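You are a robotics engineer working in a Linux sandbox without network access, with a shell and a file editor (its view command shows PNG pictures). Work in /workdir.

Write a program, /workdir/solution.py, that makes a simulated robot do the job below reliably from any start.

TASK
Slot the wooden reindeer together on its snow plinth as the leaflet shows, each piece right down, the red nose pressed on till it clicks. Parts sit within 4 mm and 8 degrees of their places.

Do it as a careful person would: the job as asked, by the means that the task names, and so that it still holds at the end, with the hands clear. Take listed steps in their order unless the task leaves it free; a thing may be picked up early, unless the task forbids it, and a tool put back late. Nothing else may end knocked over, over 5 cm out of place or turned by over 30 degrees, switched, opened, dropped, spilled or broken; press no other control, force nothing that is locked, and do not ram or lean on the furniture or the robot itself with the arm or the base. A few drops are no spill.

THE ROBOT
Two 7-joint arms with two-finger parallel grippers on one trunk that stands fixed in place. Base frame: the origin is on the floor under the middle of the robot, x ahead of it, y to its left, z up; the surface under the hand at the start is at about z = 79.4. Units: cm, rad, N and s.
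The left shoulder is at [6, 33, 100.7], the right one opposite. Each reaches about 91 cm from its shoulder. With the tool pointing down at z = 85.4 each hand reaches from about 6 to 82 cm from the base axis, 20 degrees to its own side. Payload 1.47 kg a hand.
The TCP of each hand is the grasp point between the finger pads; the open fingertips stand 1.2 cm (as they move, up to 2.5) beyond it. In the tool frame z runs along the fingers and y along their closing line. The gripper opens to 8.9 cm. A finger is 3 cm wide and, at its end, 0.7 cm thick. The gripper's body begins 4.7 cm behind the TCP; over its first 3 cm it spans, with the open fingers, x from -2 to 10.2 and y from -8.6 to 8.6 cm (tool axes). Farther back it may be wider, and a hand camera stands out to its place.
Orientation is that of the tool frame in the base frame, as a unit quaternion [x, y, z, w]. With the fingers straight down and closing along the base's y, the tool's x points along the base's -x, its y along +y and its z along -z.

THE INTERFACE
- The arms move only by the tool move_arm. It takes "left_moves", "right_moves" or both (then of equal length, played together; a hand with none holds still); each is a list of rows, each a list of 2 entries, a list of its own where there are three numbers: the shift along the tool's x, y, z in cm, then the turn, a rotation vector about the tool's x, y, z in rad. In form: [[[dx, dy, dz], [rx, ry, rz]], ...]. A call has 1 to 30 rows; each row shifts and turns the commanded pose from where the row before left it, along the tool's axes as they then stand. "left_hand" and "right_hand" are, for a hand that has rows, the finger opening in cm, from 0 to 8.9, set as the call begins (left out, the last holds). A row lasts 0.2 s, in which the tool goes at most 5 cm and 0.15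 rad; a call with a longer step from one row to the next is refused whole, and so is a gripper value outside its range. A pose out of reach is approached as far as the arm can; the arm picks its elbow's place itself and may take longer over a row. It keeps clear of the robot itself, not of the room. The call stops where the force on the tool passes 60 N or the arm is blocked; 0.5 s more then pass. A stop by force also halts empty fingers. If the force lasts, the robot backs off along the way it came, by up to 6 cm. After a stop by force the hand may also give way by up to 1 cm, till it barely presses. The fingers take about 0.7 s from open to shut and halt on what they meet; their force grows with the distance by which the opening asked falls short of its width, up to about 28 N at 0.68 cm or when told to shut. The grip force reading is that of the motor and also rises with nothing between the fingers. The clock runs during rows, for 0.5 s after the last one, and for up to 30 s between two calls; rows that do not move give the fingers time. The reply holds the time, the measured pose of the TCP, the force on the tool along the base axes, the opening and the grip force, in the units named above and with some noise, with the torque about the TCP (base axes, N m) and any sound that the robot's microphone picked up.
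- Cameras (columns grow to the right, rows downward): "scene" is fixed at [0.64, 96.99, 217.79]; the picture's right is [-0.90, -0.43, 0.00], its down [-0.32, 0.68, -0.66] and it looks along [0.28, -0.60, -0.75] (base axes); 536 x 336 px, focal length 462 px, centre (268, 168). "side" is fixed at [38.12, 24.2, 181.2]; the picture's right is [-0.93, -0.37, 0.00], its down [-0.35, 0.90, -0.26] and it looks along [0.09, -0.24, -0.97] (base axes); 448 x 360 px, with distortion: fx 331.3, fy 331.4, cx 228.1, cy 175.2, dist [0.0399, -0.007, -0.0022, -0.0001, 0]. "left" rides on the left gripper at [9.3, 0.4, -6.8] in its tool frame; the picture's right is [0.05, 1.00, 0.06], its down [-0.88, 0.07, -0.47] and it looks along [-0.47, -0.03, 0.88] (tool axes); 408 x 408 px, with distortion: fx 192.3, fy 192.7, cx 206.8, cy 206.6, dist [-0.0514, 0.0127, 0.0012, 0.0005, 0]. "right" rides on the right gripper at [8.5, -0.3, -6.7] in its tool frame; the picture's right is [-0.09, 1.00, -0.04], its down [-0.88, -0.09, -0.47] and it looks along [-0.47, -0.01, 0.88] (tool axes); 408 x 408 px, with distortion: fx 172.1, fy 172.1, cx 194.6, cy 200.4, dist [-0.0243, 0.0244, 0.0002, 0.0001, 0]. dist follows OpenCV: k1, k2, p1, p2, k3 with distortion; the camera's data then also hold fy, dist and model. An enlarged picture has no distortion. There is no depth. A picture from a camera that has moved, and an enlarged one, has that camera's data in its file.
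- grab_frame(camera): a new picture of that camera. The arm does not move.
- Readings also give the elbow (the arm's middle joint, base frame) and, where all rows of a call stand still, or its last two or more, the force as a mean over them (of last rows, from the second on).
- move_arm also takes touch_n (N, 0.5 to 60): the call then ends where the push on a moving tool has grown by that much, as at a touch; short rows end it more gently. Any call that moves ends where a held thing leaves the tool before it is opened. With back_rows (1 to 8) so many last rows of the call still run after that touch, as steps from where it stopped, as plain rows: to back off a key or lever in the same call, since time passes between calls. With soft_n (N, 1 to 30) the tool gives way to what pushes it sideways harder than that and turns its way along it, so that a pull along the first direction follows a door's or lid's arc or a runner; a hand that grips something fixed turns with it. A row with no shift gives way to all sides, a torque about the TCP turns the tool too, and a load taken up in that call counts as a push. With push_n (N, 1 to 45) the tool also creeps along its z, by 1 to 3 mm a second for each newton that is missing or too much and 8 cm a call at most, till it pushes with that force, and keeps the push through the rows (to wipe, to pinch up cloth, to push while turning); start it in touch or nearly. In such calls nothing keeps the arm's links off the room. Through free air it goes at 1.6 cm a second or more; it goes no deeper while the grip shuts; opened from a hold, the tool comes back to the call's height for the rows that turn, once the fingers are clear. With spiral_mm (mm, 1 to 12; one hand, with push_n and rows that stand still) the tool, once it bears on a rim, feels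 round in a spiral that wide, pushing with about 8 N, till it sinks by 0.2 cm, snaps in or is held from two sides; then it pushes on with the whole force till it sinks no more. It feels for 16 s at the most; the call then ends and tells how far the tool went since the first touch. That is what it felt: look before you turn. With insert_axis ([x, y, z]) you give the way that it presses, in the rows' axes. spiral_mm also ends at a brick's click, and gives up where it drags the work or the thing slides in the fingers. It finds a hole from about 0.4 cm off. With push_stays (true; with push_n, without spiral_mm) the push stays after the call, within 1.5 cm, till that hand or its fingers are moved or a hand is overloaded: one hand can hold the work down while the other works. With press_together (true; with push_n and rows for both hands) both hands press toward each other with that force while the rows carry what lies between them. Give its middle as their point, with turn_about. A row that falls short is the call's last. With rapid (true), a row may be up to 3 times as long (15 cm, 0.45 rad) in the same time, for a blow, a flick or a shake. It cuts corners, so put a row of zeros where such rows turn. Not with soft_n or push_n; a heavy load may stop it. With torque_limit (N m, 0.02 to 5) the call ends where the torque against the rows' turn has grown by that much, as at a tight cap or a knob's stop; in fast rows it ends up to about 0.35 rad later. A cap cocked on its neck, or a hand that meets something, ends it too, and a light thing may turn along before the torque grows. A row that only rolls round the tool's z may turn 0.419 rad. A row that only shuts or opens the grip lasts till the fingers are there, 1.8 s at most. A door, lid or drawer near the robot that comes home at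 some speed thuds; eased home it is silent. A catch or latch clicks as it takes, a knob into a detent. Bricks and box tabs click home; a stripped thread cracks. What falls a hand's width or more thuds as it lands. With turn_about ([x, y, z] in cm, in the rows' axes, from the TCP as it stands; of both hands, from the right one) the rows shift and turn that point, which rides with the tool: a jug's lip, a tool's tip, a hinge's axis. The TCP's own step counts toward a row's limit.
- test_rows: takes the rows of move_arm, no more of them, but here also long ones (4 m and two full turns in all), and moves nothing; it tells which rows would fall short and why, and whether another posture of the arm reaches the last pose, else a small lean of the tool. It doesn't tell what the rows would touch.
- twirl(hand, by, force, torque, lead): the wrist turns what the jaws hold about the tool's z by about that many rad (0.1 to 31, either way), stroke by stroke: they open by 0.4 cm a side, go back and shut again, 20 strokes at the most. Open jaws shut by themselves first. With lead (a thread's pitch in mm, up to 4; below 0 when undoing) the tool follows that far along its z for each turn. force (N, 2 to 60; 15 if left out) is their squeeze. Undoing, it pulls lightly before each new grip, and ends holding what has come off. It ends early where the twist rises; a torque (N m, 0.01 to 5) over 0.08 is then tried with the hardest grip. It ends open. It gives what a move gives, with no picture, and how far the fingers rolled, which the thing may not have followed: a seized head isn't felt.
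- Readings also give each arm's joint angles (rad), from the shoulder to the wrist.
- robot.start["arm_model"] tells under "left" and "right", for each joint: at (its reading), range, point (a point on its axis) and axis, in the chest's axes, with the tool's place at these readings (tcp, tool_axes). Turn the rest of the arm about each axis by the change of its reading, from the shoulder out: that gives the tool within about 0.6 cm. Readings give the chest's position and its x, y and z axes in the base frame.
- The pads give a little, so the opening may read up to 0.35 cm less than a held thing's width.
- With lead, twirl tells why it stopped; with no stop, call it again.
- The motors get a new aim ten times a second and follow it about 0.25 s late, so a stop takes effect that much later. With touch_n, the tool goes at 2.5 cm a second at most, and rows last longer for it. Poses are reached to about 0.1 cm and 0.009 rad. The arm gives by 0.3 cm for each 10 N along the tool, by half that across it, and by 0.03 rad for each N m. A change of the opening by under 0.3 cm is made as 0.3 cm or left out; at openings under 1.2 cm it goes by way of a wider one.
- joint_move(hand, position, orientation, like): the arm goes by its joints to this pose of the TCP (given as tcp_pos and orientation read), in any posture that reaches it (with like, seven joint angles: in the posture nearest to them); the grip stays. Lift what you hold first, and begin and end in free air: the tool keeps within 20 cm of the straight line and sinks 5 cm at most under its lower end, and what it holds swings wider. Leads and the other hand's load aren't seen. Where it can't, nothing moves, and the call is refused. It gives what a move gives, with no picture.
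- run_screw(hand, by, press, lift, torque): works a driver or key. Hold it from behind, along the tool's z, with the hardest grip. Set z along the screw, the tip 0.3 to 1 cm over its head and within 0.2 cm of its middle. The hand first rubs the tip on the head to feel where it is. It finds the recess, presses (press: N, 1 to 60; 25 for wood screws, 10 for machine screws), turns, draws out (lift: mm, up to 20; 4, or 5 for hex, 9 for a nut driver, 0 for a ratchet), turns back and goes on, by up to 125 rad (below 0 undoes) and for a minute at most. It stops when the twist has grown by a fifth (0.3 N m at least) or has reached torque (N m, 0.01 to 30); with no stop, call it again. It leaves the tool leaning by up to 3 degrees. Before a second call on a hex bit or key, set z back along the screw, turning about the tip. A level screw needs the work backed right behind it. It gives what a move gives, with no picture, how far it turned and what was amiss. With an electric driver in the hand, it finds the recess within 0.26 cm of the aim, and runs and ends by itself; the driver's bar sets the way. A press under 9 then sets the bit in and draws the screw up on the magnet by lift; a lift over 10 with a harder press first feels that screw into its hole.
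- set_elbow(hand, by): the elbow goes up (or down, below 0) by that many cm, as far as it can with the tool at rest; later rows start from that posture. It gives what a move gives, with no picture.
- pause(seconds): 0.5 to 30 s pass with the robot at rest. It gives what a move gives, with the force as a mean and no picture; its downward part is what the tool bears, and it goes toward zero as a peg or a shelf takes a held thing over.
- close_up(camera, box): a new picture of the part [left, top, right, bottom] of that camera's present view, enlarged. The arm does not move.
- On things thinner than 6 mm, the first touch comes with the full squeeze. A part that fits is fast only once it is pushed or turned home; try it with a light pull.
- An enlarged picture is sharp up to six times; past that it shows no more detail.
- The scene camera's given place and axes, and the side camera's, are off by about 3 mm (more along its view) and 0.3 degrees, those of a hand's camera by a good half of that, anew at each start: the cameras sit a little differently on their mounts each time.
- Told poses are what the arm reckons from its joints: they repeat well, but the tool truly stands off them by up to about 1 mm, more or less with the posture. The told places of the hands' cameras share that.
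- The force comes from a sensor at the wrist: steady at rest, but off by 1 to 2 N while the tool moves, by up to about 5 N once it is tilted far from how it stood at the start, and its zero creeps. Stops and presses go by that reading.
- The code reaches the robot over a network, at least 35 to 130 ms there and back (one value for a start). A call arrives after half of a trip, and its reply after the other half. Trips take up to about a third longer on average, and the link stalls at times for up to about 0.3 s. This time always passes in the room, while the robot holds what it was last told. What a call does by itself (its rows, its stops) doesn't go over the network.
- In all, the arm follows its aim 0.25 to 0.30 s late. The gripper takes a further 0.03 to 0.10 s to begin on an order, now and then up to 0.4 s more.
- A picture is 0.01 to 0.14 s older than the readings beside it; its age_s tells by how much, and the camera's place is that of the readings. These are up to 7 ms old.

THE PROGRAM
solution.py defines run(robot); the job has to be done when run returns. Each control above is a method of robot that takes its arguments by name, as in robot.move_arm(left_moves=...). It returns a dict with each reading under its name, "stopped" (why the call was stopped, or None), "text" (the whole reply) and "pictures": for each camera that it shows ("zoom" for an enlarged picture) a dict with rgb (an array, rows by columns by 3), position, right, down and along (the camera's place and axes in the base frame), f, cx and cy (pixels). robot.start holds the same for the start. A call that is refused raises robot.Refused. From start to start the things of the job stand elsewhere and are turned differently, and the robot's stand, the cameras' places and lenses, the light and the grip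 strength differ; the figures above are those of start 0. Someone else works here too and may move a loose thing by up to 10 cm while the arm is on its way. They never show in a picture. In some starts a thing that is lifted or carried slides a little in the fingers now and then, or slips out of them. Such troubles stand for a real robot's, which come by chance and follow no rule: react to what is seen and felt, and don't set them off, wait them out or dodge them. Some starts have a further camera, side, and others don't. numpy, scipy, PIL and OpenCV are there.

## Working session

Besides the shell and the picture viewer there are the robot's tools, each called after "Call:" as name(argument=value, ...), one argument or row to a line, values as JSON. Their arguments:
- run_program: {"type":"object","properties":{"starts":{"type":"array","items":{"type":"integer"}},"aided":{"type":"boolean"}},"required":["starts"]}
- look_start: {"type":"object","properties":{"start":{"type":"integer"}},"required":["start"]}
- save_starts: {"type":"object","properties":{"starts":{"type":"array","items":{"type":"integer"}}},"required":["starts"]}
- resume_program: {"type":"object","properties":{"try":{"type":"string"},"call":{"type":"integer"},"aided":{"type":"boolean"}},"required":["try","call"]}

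Start 0 reads:
time: 0.0
left_tcp_pos: [41.53, 20.52, 105.2]
left_orientation: [-0.001, 1.0, -0.001, 0.0]
left_force: [0.0, 0.0, 0.0]
left_wrist_torque: [0.0, 0.0, 0.0]
left_gripper_width: 8.88
left_grip_force: 0.0
left_joint angles: [1.623, -0.728, -0.927, 2.108, -0.56, 1.529, -2.276]
left_elbow: [11.11, 49.9, 124.69]
right_tcp_pos: [36.93, -13.01, 114.27]
right_orientation: [0.0, 1.0, -0.001, 0.0]
right_force: [0.0, 0.0, 0.0]
right_wrist_torque: [0.0, 0.0, 0.0]
right_gripper_width: 8.88
right_grip_force: 0.0
right_joint angles: [1.019, -0.363, -0.339, 1.873, -0.12, 1.613, -2.447]
right_elbow: [4.49, -38.79, 129.82]
chest position: [-0.01, -0.01, 100.71]
chest axes: [[1.0, 0.0002, 0.0], [-0.0002, 1.0, 0.0], [0.0, 0.0, 1.0]]
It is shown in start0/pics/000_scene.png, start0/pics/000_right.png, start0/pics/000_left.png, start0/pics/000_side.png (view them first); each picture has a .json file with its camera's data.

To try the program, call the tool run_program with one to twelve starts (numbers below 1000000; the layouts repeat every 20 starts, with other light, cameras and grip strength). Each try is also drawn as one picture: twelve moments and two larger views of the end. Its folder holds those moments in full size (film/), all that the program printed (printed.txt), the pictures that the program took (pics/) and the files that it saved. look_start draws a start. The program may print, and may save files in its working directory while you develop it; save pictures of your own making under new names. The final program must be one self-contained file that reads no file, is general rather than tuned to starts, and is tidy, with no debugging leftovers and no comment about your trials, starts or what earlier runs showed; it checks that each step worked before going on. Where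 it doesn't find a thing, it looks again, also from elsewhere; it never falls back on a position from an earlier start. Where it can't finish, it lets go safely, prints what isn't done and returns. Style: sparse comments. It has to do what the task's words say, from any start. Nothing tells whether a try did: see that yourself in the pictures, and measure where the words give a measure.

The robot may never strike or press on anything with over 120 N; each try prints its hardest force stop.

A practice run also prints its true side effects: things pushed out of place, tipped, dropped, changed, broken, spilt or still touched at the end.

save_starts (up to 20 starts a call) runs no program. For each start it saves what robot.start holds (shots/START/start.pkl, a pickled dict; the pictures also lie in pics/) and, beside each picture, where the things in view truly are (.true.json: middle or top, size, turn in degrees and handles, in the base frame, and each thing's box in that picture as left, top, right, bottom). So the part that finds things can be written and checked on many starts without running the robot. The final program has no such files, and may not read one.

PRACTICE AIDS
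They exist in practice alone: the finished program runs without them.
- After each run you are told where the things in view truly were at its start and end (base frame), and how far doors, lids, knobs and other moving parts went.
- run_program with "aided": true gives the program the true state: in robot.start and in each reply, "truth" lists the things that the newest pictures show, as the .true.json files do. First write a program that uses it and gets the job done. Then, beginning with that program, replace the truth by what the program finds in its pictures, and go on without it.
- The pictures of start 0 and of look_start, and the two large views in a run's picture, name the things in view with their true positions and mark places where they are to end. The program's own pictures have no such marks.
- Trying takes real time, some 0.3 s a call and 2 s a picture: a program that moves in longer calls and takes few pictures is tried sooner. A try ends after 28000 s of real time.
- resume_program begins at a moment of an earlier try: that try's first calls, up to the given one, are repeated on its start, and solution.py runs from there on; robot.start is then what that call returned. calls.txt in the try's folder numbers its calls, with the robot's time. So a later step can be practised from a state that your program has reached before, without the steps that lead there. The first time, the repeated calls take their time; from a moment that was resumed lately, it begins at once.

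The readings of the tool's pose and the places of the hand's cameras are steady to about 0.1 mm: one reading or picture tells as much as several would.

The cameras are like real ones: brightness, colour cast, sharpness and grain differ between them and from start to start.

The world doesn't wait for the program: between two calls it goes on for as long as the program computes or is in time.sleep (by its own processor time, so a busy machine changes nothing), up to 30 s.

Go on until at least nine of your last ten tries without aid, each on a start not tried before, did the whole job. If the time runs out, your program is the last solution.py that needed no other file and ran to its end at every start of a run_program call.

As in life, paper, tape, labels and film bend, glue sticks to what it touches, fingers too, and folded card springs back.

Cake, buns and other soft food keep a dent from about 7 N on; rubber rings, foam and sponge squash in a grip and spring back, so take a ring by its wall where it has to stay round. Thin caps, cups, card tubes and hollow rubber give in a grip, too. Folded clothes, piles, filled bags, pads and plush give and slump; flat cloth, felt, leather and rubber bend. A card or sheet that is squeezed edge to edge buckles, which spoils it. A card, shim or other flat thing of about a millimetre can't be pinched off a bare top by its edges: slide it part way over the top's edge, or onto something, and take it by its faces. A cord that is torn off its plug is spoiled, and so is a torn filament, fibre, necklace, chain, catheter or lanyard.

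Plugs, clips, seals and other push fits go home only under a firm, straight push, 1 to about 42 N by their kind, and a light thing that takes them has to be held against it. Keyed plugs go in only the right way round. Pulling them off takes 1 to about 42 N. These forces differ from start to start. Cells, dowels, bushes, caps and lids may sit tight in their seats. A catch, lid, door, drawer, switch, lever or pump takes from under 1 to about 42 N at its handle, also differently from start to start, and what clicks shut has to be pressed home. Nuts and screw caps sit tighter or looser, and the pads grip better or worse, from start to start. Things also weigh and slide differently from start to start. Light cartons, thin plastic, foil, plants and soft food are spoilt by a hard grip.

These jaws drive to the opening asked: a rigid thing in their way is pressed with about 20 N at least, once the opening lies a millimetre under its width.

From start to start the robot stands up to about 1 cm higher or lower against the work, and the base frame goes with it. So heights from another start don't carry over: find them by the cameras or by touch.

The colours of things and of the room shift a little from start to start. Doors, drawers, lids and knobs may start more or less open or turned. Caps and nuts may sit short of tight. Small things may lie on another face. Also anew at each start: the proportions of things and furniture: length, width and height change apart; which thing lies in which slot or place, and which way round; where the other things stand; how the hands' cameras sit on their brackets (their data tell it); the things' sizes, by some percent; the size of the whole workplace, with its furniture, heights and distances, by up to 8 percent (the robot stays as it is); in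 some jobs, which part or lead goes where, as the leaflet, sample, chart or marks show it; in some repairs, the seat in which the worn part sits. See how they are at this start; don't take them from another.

```bash
cd /workdir; ls -laR . | head -50; cat start0/pics/*.json; nproc; free -g; python3 -c "import cv2, scipy, numpy; print(cv2.__version__, scipy.__version__, numpy.__version__)"; pip list 2>/dev/null
```

```text
.:
total 16
drwxr-xr-x  4 agent agent 4096 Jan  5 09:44 .
drwxr-xr-x 22 root  root  4096 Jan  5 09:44 ..
drwxr-xr-x  2 agent agent 4096 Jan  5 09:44 pics
drwxr-xr-x  3 agent agent 4096 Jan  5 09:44 start0

./pics:
total 8
drwxr-xr-x 2 agent agent 4096 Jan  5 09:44 .
drwxr-xr-x 4 agent agent 4096 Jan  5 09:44 ..

./start0:
total 12
drwxr-xr-x 3 agent agent 4096 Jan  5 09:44 .
drwxr-xr-x 4 agent agent 4096 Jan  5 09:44 ..
drwxr-xr-x 2 agent agent 4096 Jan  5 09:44 pics

./start0/pics:
total 1096
drwxr-xr-x 2 agent agent   4096 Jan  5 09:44 .
drwxr-xr-x 3 agent agent   4096 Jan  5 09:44 ..
-rw-r--r-- 1 agent agent    273 Jan  1  1970 000_left.json
-rw-r--r-- 1 agent agent 241946 Jan  1  1970 000_left.png
-rw-r--r-- 1 agent agent    274 Jan  1  1970 000_right.json
-rw-r--r-- 1 agent agent 242194 Jan  1  1970 000_right.png
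-rw-r--r-- 1 agent agent    196 Jan  1  1970 000_scene.json
-rw-r--r-- 1 agent agent 329860 Jan  1  1970 000_scene.png
-rw-r--r-- 1 agent agent    272 Jan  1  1970 000_side.json
-rw-r--r-- 1 agent agent 272197 Jan  1  1970 000_side.png
{"position": [32.33, 21.07, 111.99], "right": [-0.047, 0.9972, -0.0581], "down": [0.8798, 0.0688, 0.4703], "along": [0.473, -0.029, -0.8806], "f": 192.3, "cx": 206.8, "cy": 206.6, "fy": 192.7, "dist": [-0.0514, 0.0127, 0.0012, 0.0005, 0], "model": "radial", "age_s": 0.049}{"position": [28.42, -13.36, 120.89], "right": [0.0876, 0.9956, 0.0354], "down": [0.8767, -0.094, 0.4719], "along": [0.4731, -0.0103, -0.8809], "f": 172.1, "cx": 194.6, "cy": 200.4, "fy": 172.1, "dist": [-0.0243, 0.0244, 0.0002, 0.0001, 0], "model": "radial", "age_s": 0.05}{"position": [0.64, 96.99, 217.79], "right": [-0.9035, -0.4286, 0.0], "down": [-0.3224, 0.6797, -0.6588], "along": [0.2824, -0.5953, -0.7523], "f": 461.6, "cx": 268.0, "cy": 168.0, "age_s": 0.051}{"position": [38.12, 24.2, 181.2], "right": [-0.9307, -0.3659, 0.0], "down": [-0.3535, 0.8992, -0.2579], "along": [0.0944, -0.24, -0.9662], "f": 331.3, "cx": 228.1, "cy": 175.2, "fy": 331.4, "dist": [0.0399, -0.007, -0.0022, -0.0001, 0], "model": "radial", "age_s": 0.052}2
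               total        used        free      shared  buff/cache   available
Mem:               3           0           3           0           0           3
Swap:              0           0           0
4.12.0 1.16.1 2.3.5
```

View /workdir/start0/pics/000_scene.png

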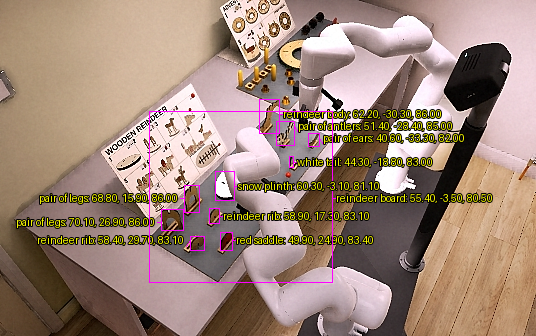

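View /workdir/start0/pics/000_right.png

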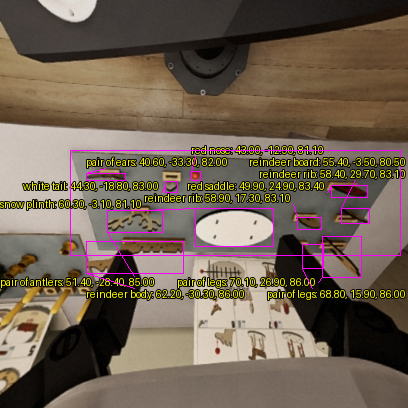

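View /workdir/start0/pics/000_left.png

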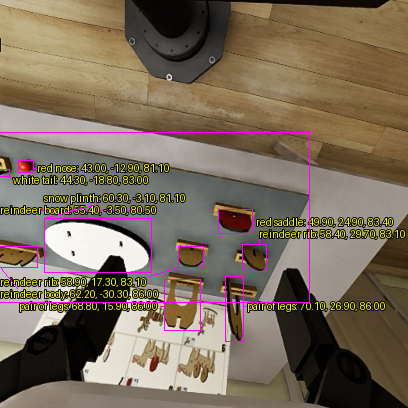

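View /workdir/start0/pics/000_side.png

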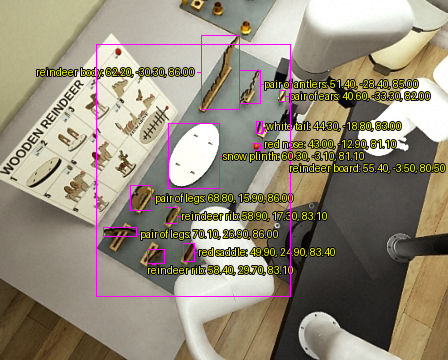

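Call:
save_starts(
  starts=[0,1,2,3,4,5,6,7,8,9,10,11,12,13,14,15,16,17,18,19],
)

```text
shots/0: start.pkl, pics/000_scene.true.json, pics/000_right.true.json, pics/000_left.true.json, pics/000_side.true.json
shots/1: start.pkl, pics/000_scene.true.json, pics/000_right.true.json, pics/000_left.true.json, pics/000_side.true.json
shots/2: start.pkl, pics/000_scene.true.json, pics/000_right.true.json, pics/000_left.true.json, pics/000_side.true.json
shots/3: start.pkl, pics/000_scene.true.json, pics/000_right.true.json, pics/000_left.true.json, pics/000_side.true.json
shots/4: start.pkl, pics/000_scene.true.json, pics/000_right.true.json, pics/000_left.true.json, pics/000_side.true.json
shots/5: start.pkl, pics/000_scene.true.json, pics/000_right.true.json, pics/000_left.true.json, pics/000_side.true.json
shots/6: start.pkl, pics/000_scene.true.json, pics/000_right.true.json, pics/000_left.true.json, pics/000_side.true.json
shots/7: start.pkl, pics/000_scene.true.json, pics/000_right.true.json, pics/000_left.true.json, pics/000_side.true.json
shots/8: start.pkl, pics/000_scene.true.json, pics/000_right.true.json, pics/000_left.true.json, pics/000_side.true.json
shots/9: start.pkl, pics/000_scene.true.json, pics/000_right.true.json, pics/000_left.true.json, pics/000_side.true.json
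shots/10: start.pkl, pics/000_scene.true.json, pics/000_right.true.json, pics/000_left.true.json, pics/000_side.true.json
shots/11: start.pkl, pics/000_scene.true.json, pics/000_right.true.json, pics/000_left.true.json, pics/000_side.true.json
shots/12: start.pkl, pics/000_scene.true.json, pics/000_right.true.json, pics/000_left.true.json, pics/000_side.true.json
shots/13: start.pkl, pics/000_scene.true.json, pics/000_right.true.json, pics/000_left.true.json, pics/000_side.true.json
shots/14: start.pkl, pics/000_scene.true.json, pics/000_right.true.json, pics/000_left.true.json, pics/000_side.true.json
shots/15: start.pkl, pics/000_scene.true.json, pics/000_right.true.json, pics/000_left.true.json, pics/000_side.true.json
shots/16: start.pkl, pics/000_scene.true.json, pics/000_right.true.json, pics/000_left.true.json, pics/000_side.true.json
shots/17: start.pkl, pics/000_scene.true.json, pics/000_right.true.json, pics/000_left.true.json, pics/000_side.true.json
shots/18: start.pkl, pics/000_scene.true.json, pics/000_right.true.json, pics/000_left.true.json, pics/000_side.true.json
shots/19: start.pkl, pics/000_scene.true.json, pics/000_right.true.json, pics/000_left.true.json, pics/000_side.true.json
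```

```bash
cd /workdir; ls shots/0 shots/0/pics; cat shots/0/pics/000_side.true.json; echo; cat shots/0/pics/000_right.true.json; python3 -c "
import pickle
d=pickle.load(open('shots/0/start.pkl','rb'))
for k,v in d.items():
    if k=='pictures':
        for c,p in v.items(): print(c,{a:(b if a!='rgb' else b.shape) for a,b in p.items()})
    else: print(k,v)
"
```

```text
shots/0:
pics
start.pkl

shots/0/pics:
000_left.json
000_left.png
000_left.true.json
000_right.json
000_right.png
000_right.true.json
000_scene.json
000_scene.png
000_scene.true.json
000_side.json
000_side.png
000_side.true.json
{"time_s": 0.0, "things": [{"name": "pair of legs", "centre": [70.1, 26.9, 86.0], "size": [6.7, 0.6, 11.6], "yaw": 29.0, "tilt": 0, "foot_top_z": [80.2, 91.8], "box": [103, 227, 136, 236]}, {"name": "pair of legs", "centre": [68.8, 15.9, 86.0], "size": [6.7, 0.6, 11.6], "yaw": 82.0, "tilt": 0, "foot_top_z": [80.2, 91.8], "box": [130, 185, 151, 210]}, {"name": "reindeer rib", "centre": [58.4, 29.7, 83.1], "size": [5.0, 0.6, 5.7], "yaw": -115.0, "tilt": 0, "foot_top_z": [80.2, 85.9], "box": [147, 249, 164, 263]}, {"name": "reindeer rib", "centre": [58.9, 17.3, 83.1], "size": [5.0, 0.6, 5.7], "yaw": 82.0, "tilt": 0, "foot_top_z": [80.2, 85.9], "box": [165, 207, 177, 223]}, {"name": "red saddle", "centre": [49.9, 24.9, 83.4], "size": [5.9, 0.6, 6.3], "yaw": 82.0, "tilt": 0, "foot_top_z": [80.2, 86.5], "box": [183, 243, 194, 261]}, {"name": "white tail", "centre": [44.3, -18.8, 83.0], "size": [2.9, 0.6, 5.5], "yaw": 92.0, "tilt": 0, "foot_top_z": [80.2, 85.7], "box": [256, 121, 262, 133]}, {"name": "pair of ears", "centre": [40.6, -33.3, 82.0], "size": [8.4, 0.6, 3.5], "yaw": 82.0, "tilt": 0, "foot_top_z": [80.2, 83.7], "box": [279, 90, 285, 101]}, {"name": "pair of antlers", "centre":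 [51.4, -28.4, 85.0], "size": [12.7, 0.6, 9.5], "yaw": 81.0, "tilt": 0, "foot_top_z": [80.3, 89.7], "box": [239, 70, 260, 103]}, {"name": "reindeer body", "centre": [62.2, -30.3, 86.0], "size": [24.2, 0.6, 11.5], "yaw": -98.0, "tilt": 0, "foot_top_z": [80.3, 91.7], "box": [201, 35, 239, 109]}, {"name": "red nose", "centre": [43.0, -12.9, 81.1], "size": [2.1, 2.1, 1.8], "yaw": -136.0, "tilt": 0, "foot_top_z": [80.3, 82.0], "box": [253, 143, 260, 150]}, {"name": "reindeer board", "centre": [55.4, -3.5, 80.5], "size": [80.0, 30.5, 2.3], "yaw": -98.0, "tilt": 0, "foot_top_z": [79.4, 81.6], "box": [96, 44, 290, 296]}, {"name": "snow plinth", "centre": [60.3, -3.1, 81.1], "size": [22.7, 12.6, 1.8], "yaw": -98.0, "tilt": 0, "foot_top_z": [80.2, 82.0], "box": [168, 123, 219, 188]}]}
{"time_s": 0.0, "things": [{"name": "pair of legs", "centre": [70.1, 26.9, 86.0], "size": [6.7, 0.6, 11.6], "yaw": 29.0, "tilt": 0, "foot_top_z": [80.2, 91.8], "box": [322, 236, 361, 277]}, {"name": "pair of legs", "centre": [68.8, 15.9, 86.0], "size": [6.7, 0.6, 11.6], "yaw": 82.0, "tilt": 0, "foot_top_z": [80.2, 91.8], "box": [302, 244, 323, 268]}, {"name": "reindeer rib", "centre": [58.4, 29.7, 83.1], "size": [5.0, 0.6, 5.7], "yaw": -115.0, "tilt": 0, "foot_top_z": [80.2, 85.9], "box": [341, 208, 369, 223]}, {"name": "reindeer rib", "centre": [58.9, 17.3, 83.1], "size": [5.0, 0.6, 5.7], "yaw": 82.0, "tilt": 0, "foot_top_z": [80.2, 85.9], "box": [297, 217, 321, 229]}, {"name": "red saddle", "centre": [49.9, 24.9, 83.4], "size": [5.9, 0.6, 6.3], "yaw": 82.0, "tilt": 0, "foot_top_z": [80.2, 86.5], "box": [331, 185, 367, 197]}, {"name": "white tail", "centre": [44.3, -18.8, 83.0], "size": [2.9, 0.6, 5.5], "yaw": 92.0, "tilt": 0, "foot_top_z": [80.2, 85.7], "box": [165, 181, 177, 192]}, {"name": "pair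 of ears", "centre": [40.6, -33.3, 82.0], "size": [8.4, 0.6, 3.5], "yaw": 82.0, "tilt": 0, "foot_top_z": [80.2, 83.7], "box": [86, 173, 125, 180]}, {"name": "pair of antlers", "centre": [51.4, -28.4, 85.0], "size": [12.7, 0.6, 9.5], "yaw": 81.0, "tilt": 0, "foot_top_z": [80.3, 89.7], "box": [107, 210, 162, 232]}, {"name": "reindeer body", "centre": [62.2, -30.3, 86.0], "size": [24.2, 0.6, 11.5], "yaw": -98.0, "tilt": 0, "foot_top_z": [80.3, 91.7], "box": [86, 241, 183, 273]}, {"name": "red nose", "centre": [43.0, -12.9, 81.1], "size": [2.1, 2.1, 1.8], "yaw": -136.0, "tilt": 0, "foot_top_z": [80.3, 82.0], "box": [191, 171, 200, 180]}, {"name": "reindeer board", "centre": [55.4, -3.5, 80.5], "size": [80.0, 30.5, 2.3], "yaw": -98.0, "tilt": 0, "foot_top_z": [79.4, 81.6], "box": [70, 150, 400, 255]}, {"name": "snow plinth", "centre": [60.3, -3.1, 81.1], "size": [22.7, 12.6, 1.8], "yaw": -98.0, "tilt": 0, "foot_top_z": [80.2, 82.0], "box": [195, 208, 273, 246]}]}stopped None
text time: 0.0
left_tcp_pos: [41.53, 20.52, 105.2]
left_orientation: [-0.001, 1.0, -0.001, 0.0]
left_force: [0.0, 0.0, 0.0]
left_wrist_torque: [0.0, 0.0, 0.0]
left_gripper_width: 8.88
left_grip_force: 0.0
left_joint angles: [1.623, -0.728, -0.927, 2.108, -0.56, 1.529, -2.276]
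left_elbow: [11.11, 49.9, 124.69]
right_tcp_pos: [36.93, -13.01, 114.27]
right_orientation: [0.0, 1.0, -0.001, 0.0]
right_force: [0.0, 0.0, 0.0]
right_wrist_torque: [0.0, 0.0, 0.0]
right_gripper_width: 8.88
right_grip_force: 0.0
right_joint angles: [1.019, -0.363, -0.339, 1.873, -0.12, 1.613, -2.447]
right_elbow: [4.49, -38.79, 129.82]
chest position: [-0.01, -0.01, 100.71]
chest axes: [[1.0, 0.0002, 0.0], [-0.0002, 1.0, 0.0], [0.0, 0.0, 1.0]]
time 0.0
left_tcp_pos [41.53, 20.52, 105.2]
left_orientation [-0.001, 1.0, -0.001, 0.0]
left_force [0.0, 0.0, 0.0]
left_wrist_torque [0.0, 0.0, 0.0]
left_gripper_width 8.88
left_grip_force 0.0
left_joint angles [1.623, -0.728, -0.927, 2.108, -0.56, 1.529, -2.276]
left_elbow [11.11, 49.9, 124.69]
right_tcp_pos [36.93, -13.01, 114.27]
right_orientation [0.0, 1.0, -0.001, 0.0]
right_force [0.0, 0.0, 0.0]
right_wrist_torque [0.0, 0.0, 0.0]
right_gripper_width 8.88
right_grip_force 0.0
right_joint angles [1.019, -0.363, -0.339, 1.873, -0.12, 1.613, -2.447]
right_elbow [4.49, -38.79, 129.82]
chest position [-0.01, -0.01, 100.71]
chest axes [[1.0, 0.0002, 0.0], [-0.0002, 1.0, 0.0], [0.0, 0.0, 1.0]]
scene {'position': array([  0.64,  96.99, 217.79]), 'right': array([-0.9035, -0.4286,  0.    ]), 'down': array([-0.3224,  0.6797, -0.6588]), 'along': array([ 0.2824, -0.5953, -0.7523]), 'f': 461.6, 'cx': 268.0, 'cy': 168.0, 'age_s': 0.051, 'rgb': (336, 536, 3)}
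right {'position': array([ 28.42, -13.36, 120.89]), 'right': array([0.0876, 0.9956, 0.0354]), 'down': array([ 0.8767, -0.094 ,  0.4719]), 'along': array([ 0.4731, -0.0103, -0.8809]), 'f': 172.1, 'cx': 194.6, 'cy': 200.4, 'fy': 172.1, 'dist': array([-0.0243,  0.0244,  0.0002,  0.0001,  0.    ]), 'model': 'radial', 'age_s': 0.05, 'rgb': (408, 408, 3)}
left {'position': array([ 32.33,  21.07, 111.99]), 'right': array([-0.047 ,  0.9972, -0.0581]), 'down': array([0.8798, 0.0688, 0.4703]), 'along': array([ 0.473 , -0.029 , -0.8806]), 'f': 192.3, 'cx': 206.8, 'cy': 206.6, 'fy': 192.7, 'dist': array([-0.0514,  0.0127,  0.0012,  0.0005,  0.    ]), 'model': 'radial', 'age_s': 0.049, 'rgb': (408, 408, 3)}
side {'position': array([ 38.12,  24.2 , 181.2 ]), 'right': array([-0.9307, -0.3659,  0.    ]), 'down': array([-0.3535,  0.8992, -0.2579]), 'along': array([ 0.0944, -0.24  , -0.9662]), 'f': 331.3, 'cx': 228.1, 'cy': 175.2, 'fy': 331.4, 'dist': array([ 0.0399, -0.007 , -0.0022, -0.0001,  0.    ]), 'model': 'radial', 'age_s': 0.052, 'rgb': (360, 448, 3)}
arm_model {'left': {'at': [1.62246, -0.72763, -0.92712, 2.10906, -0.56025, 1.52961, -2.27539], 'range': [[-3.05433, 3.05433], [-2.02458, 2.05949], [-3.05433, 3.05433], [-0.05236, 3.15905], [-3.05433, 3.05433], [-1.65806, 3.10669], [-3.05433, 3.05433]], 'point': [[6.0, 33.0, 0.0], [6.0, 33.0, 0.0], [7.01, 52.46, 21.88], [11.08, 49.9, 23.97], [36.6, 26.33, 29.16], [36.6, 26.33, 29.16], [41.53, 20.54, 19.46]], 'axis': [[0.0, 0.0, -1.0], [0.9987, -0.0517, 0.0], [-0.0344, -0.6642, -0.7467], [0.6302, 0.5655, -0.5321], [-0.6484, 0.7603, 0.0401], [0.7609, 0.6489, -0.0012], [0.0002, 0.0017, 1.0]], 'slides': [False, False, False, False, False, False, False], 'tcp': [41.53, 20.51, 4.48], 'tool_axes': [[-1.0, -0.0016, 0.0002], [-0.0016, 1.0, -0.0017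], [-0.0002, -0.0017, -1.0]]}, 'right': {'at': [1.01875, -0.36338, -0.33947, 1.87326, -0.1206, 1.61338, -2.44643], 'range': [[-3.05433, 3.05433], [-2.02458, 2.05949], [-3.05433, 3.05433], [-0.05236, 3.15905], [-3.05433, 3.05433], [-1.65806, 3.10669], [-3.05433, 3.05433]], 'point': [[6.0, -33.0, 0.0], [6.0, -33.0, 0.0], [0.54, -41.87, 27.39], [4.45, -38.84, 29.15], [31.08, -17.84, 38.26], [31.08, -17.84, 38.26], [36.92, -12.99, 28.55]], 'axis': [[0.0, 0.0, 1.0], [-0.8515, 0.5244, 0.0], [-0.1864, -0.3027, 0.9347], [-0.6397, 0.7595, 0.1184], [0.7674, 0.6399, 0.0415], [-0.6404, 0.7681, -0.0018], [0.0004, -0.002, -1.0]], 'slides': [False, False, False, False, False, False, False], 'tcp': [36.92, -13.02, 13.57], 'tool_axes': [[-1.0, 0.0002, -0.0004], [0.0002, 1.0, -0.002], [0.0004, -0.002, -1.0]]}}
```

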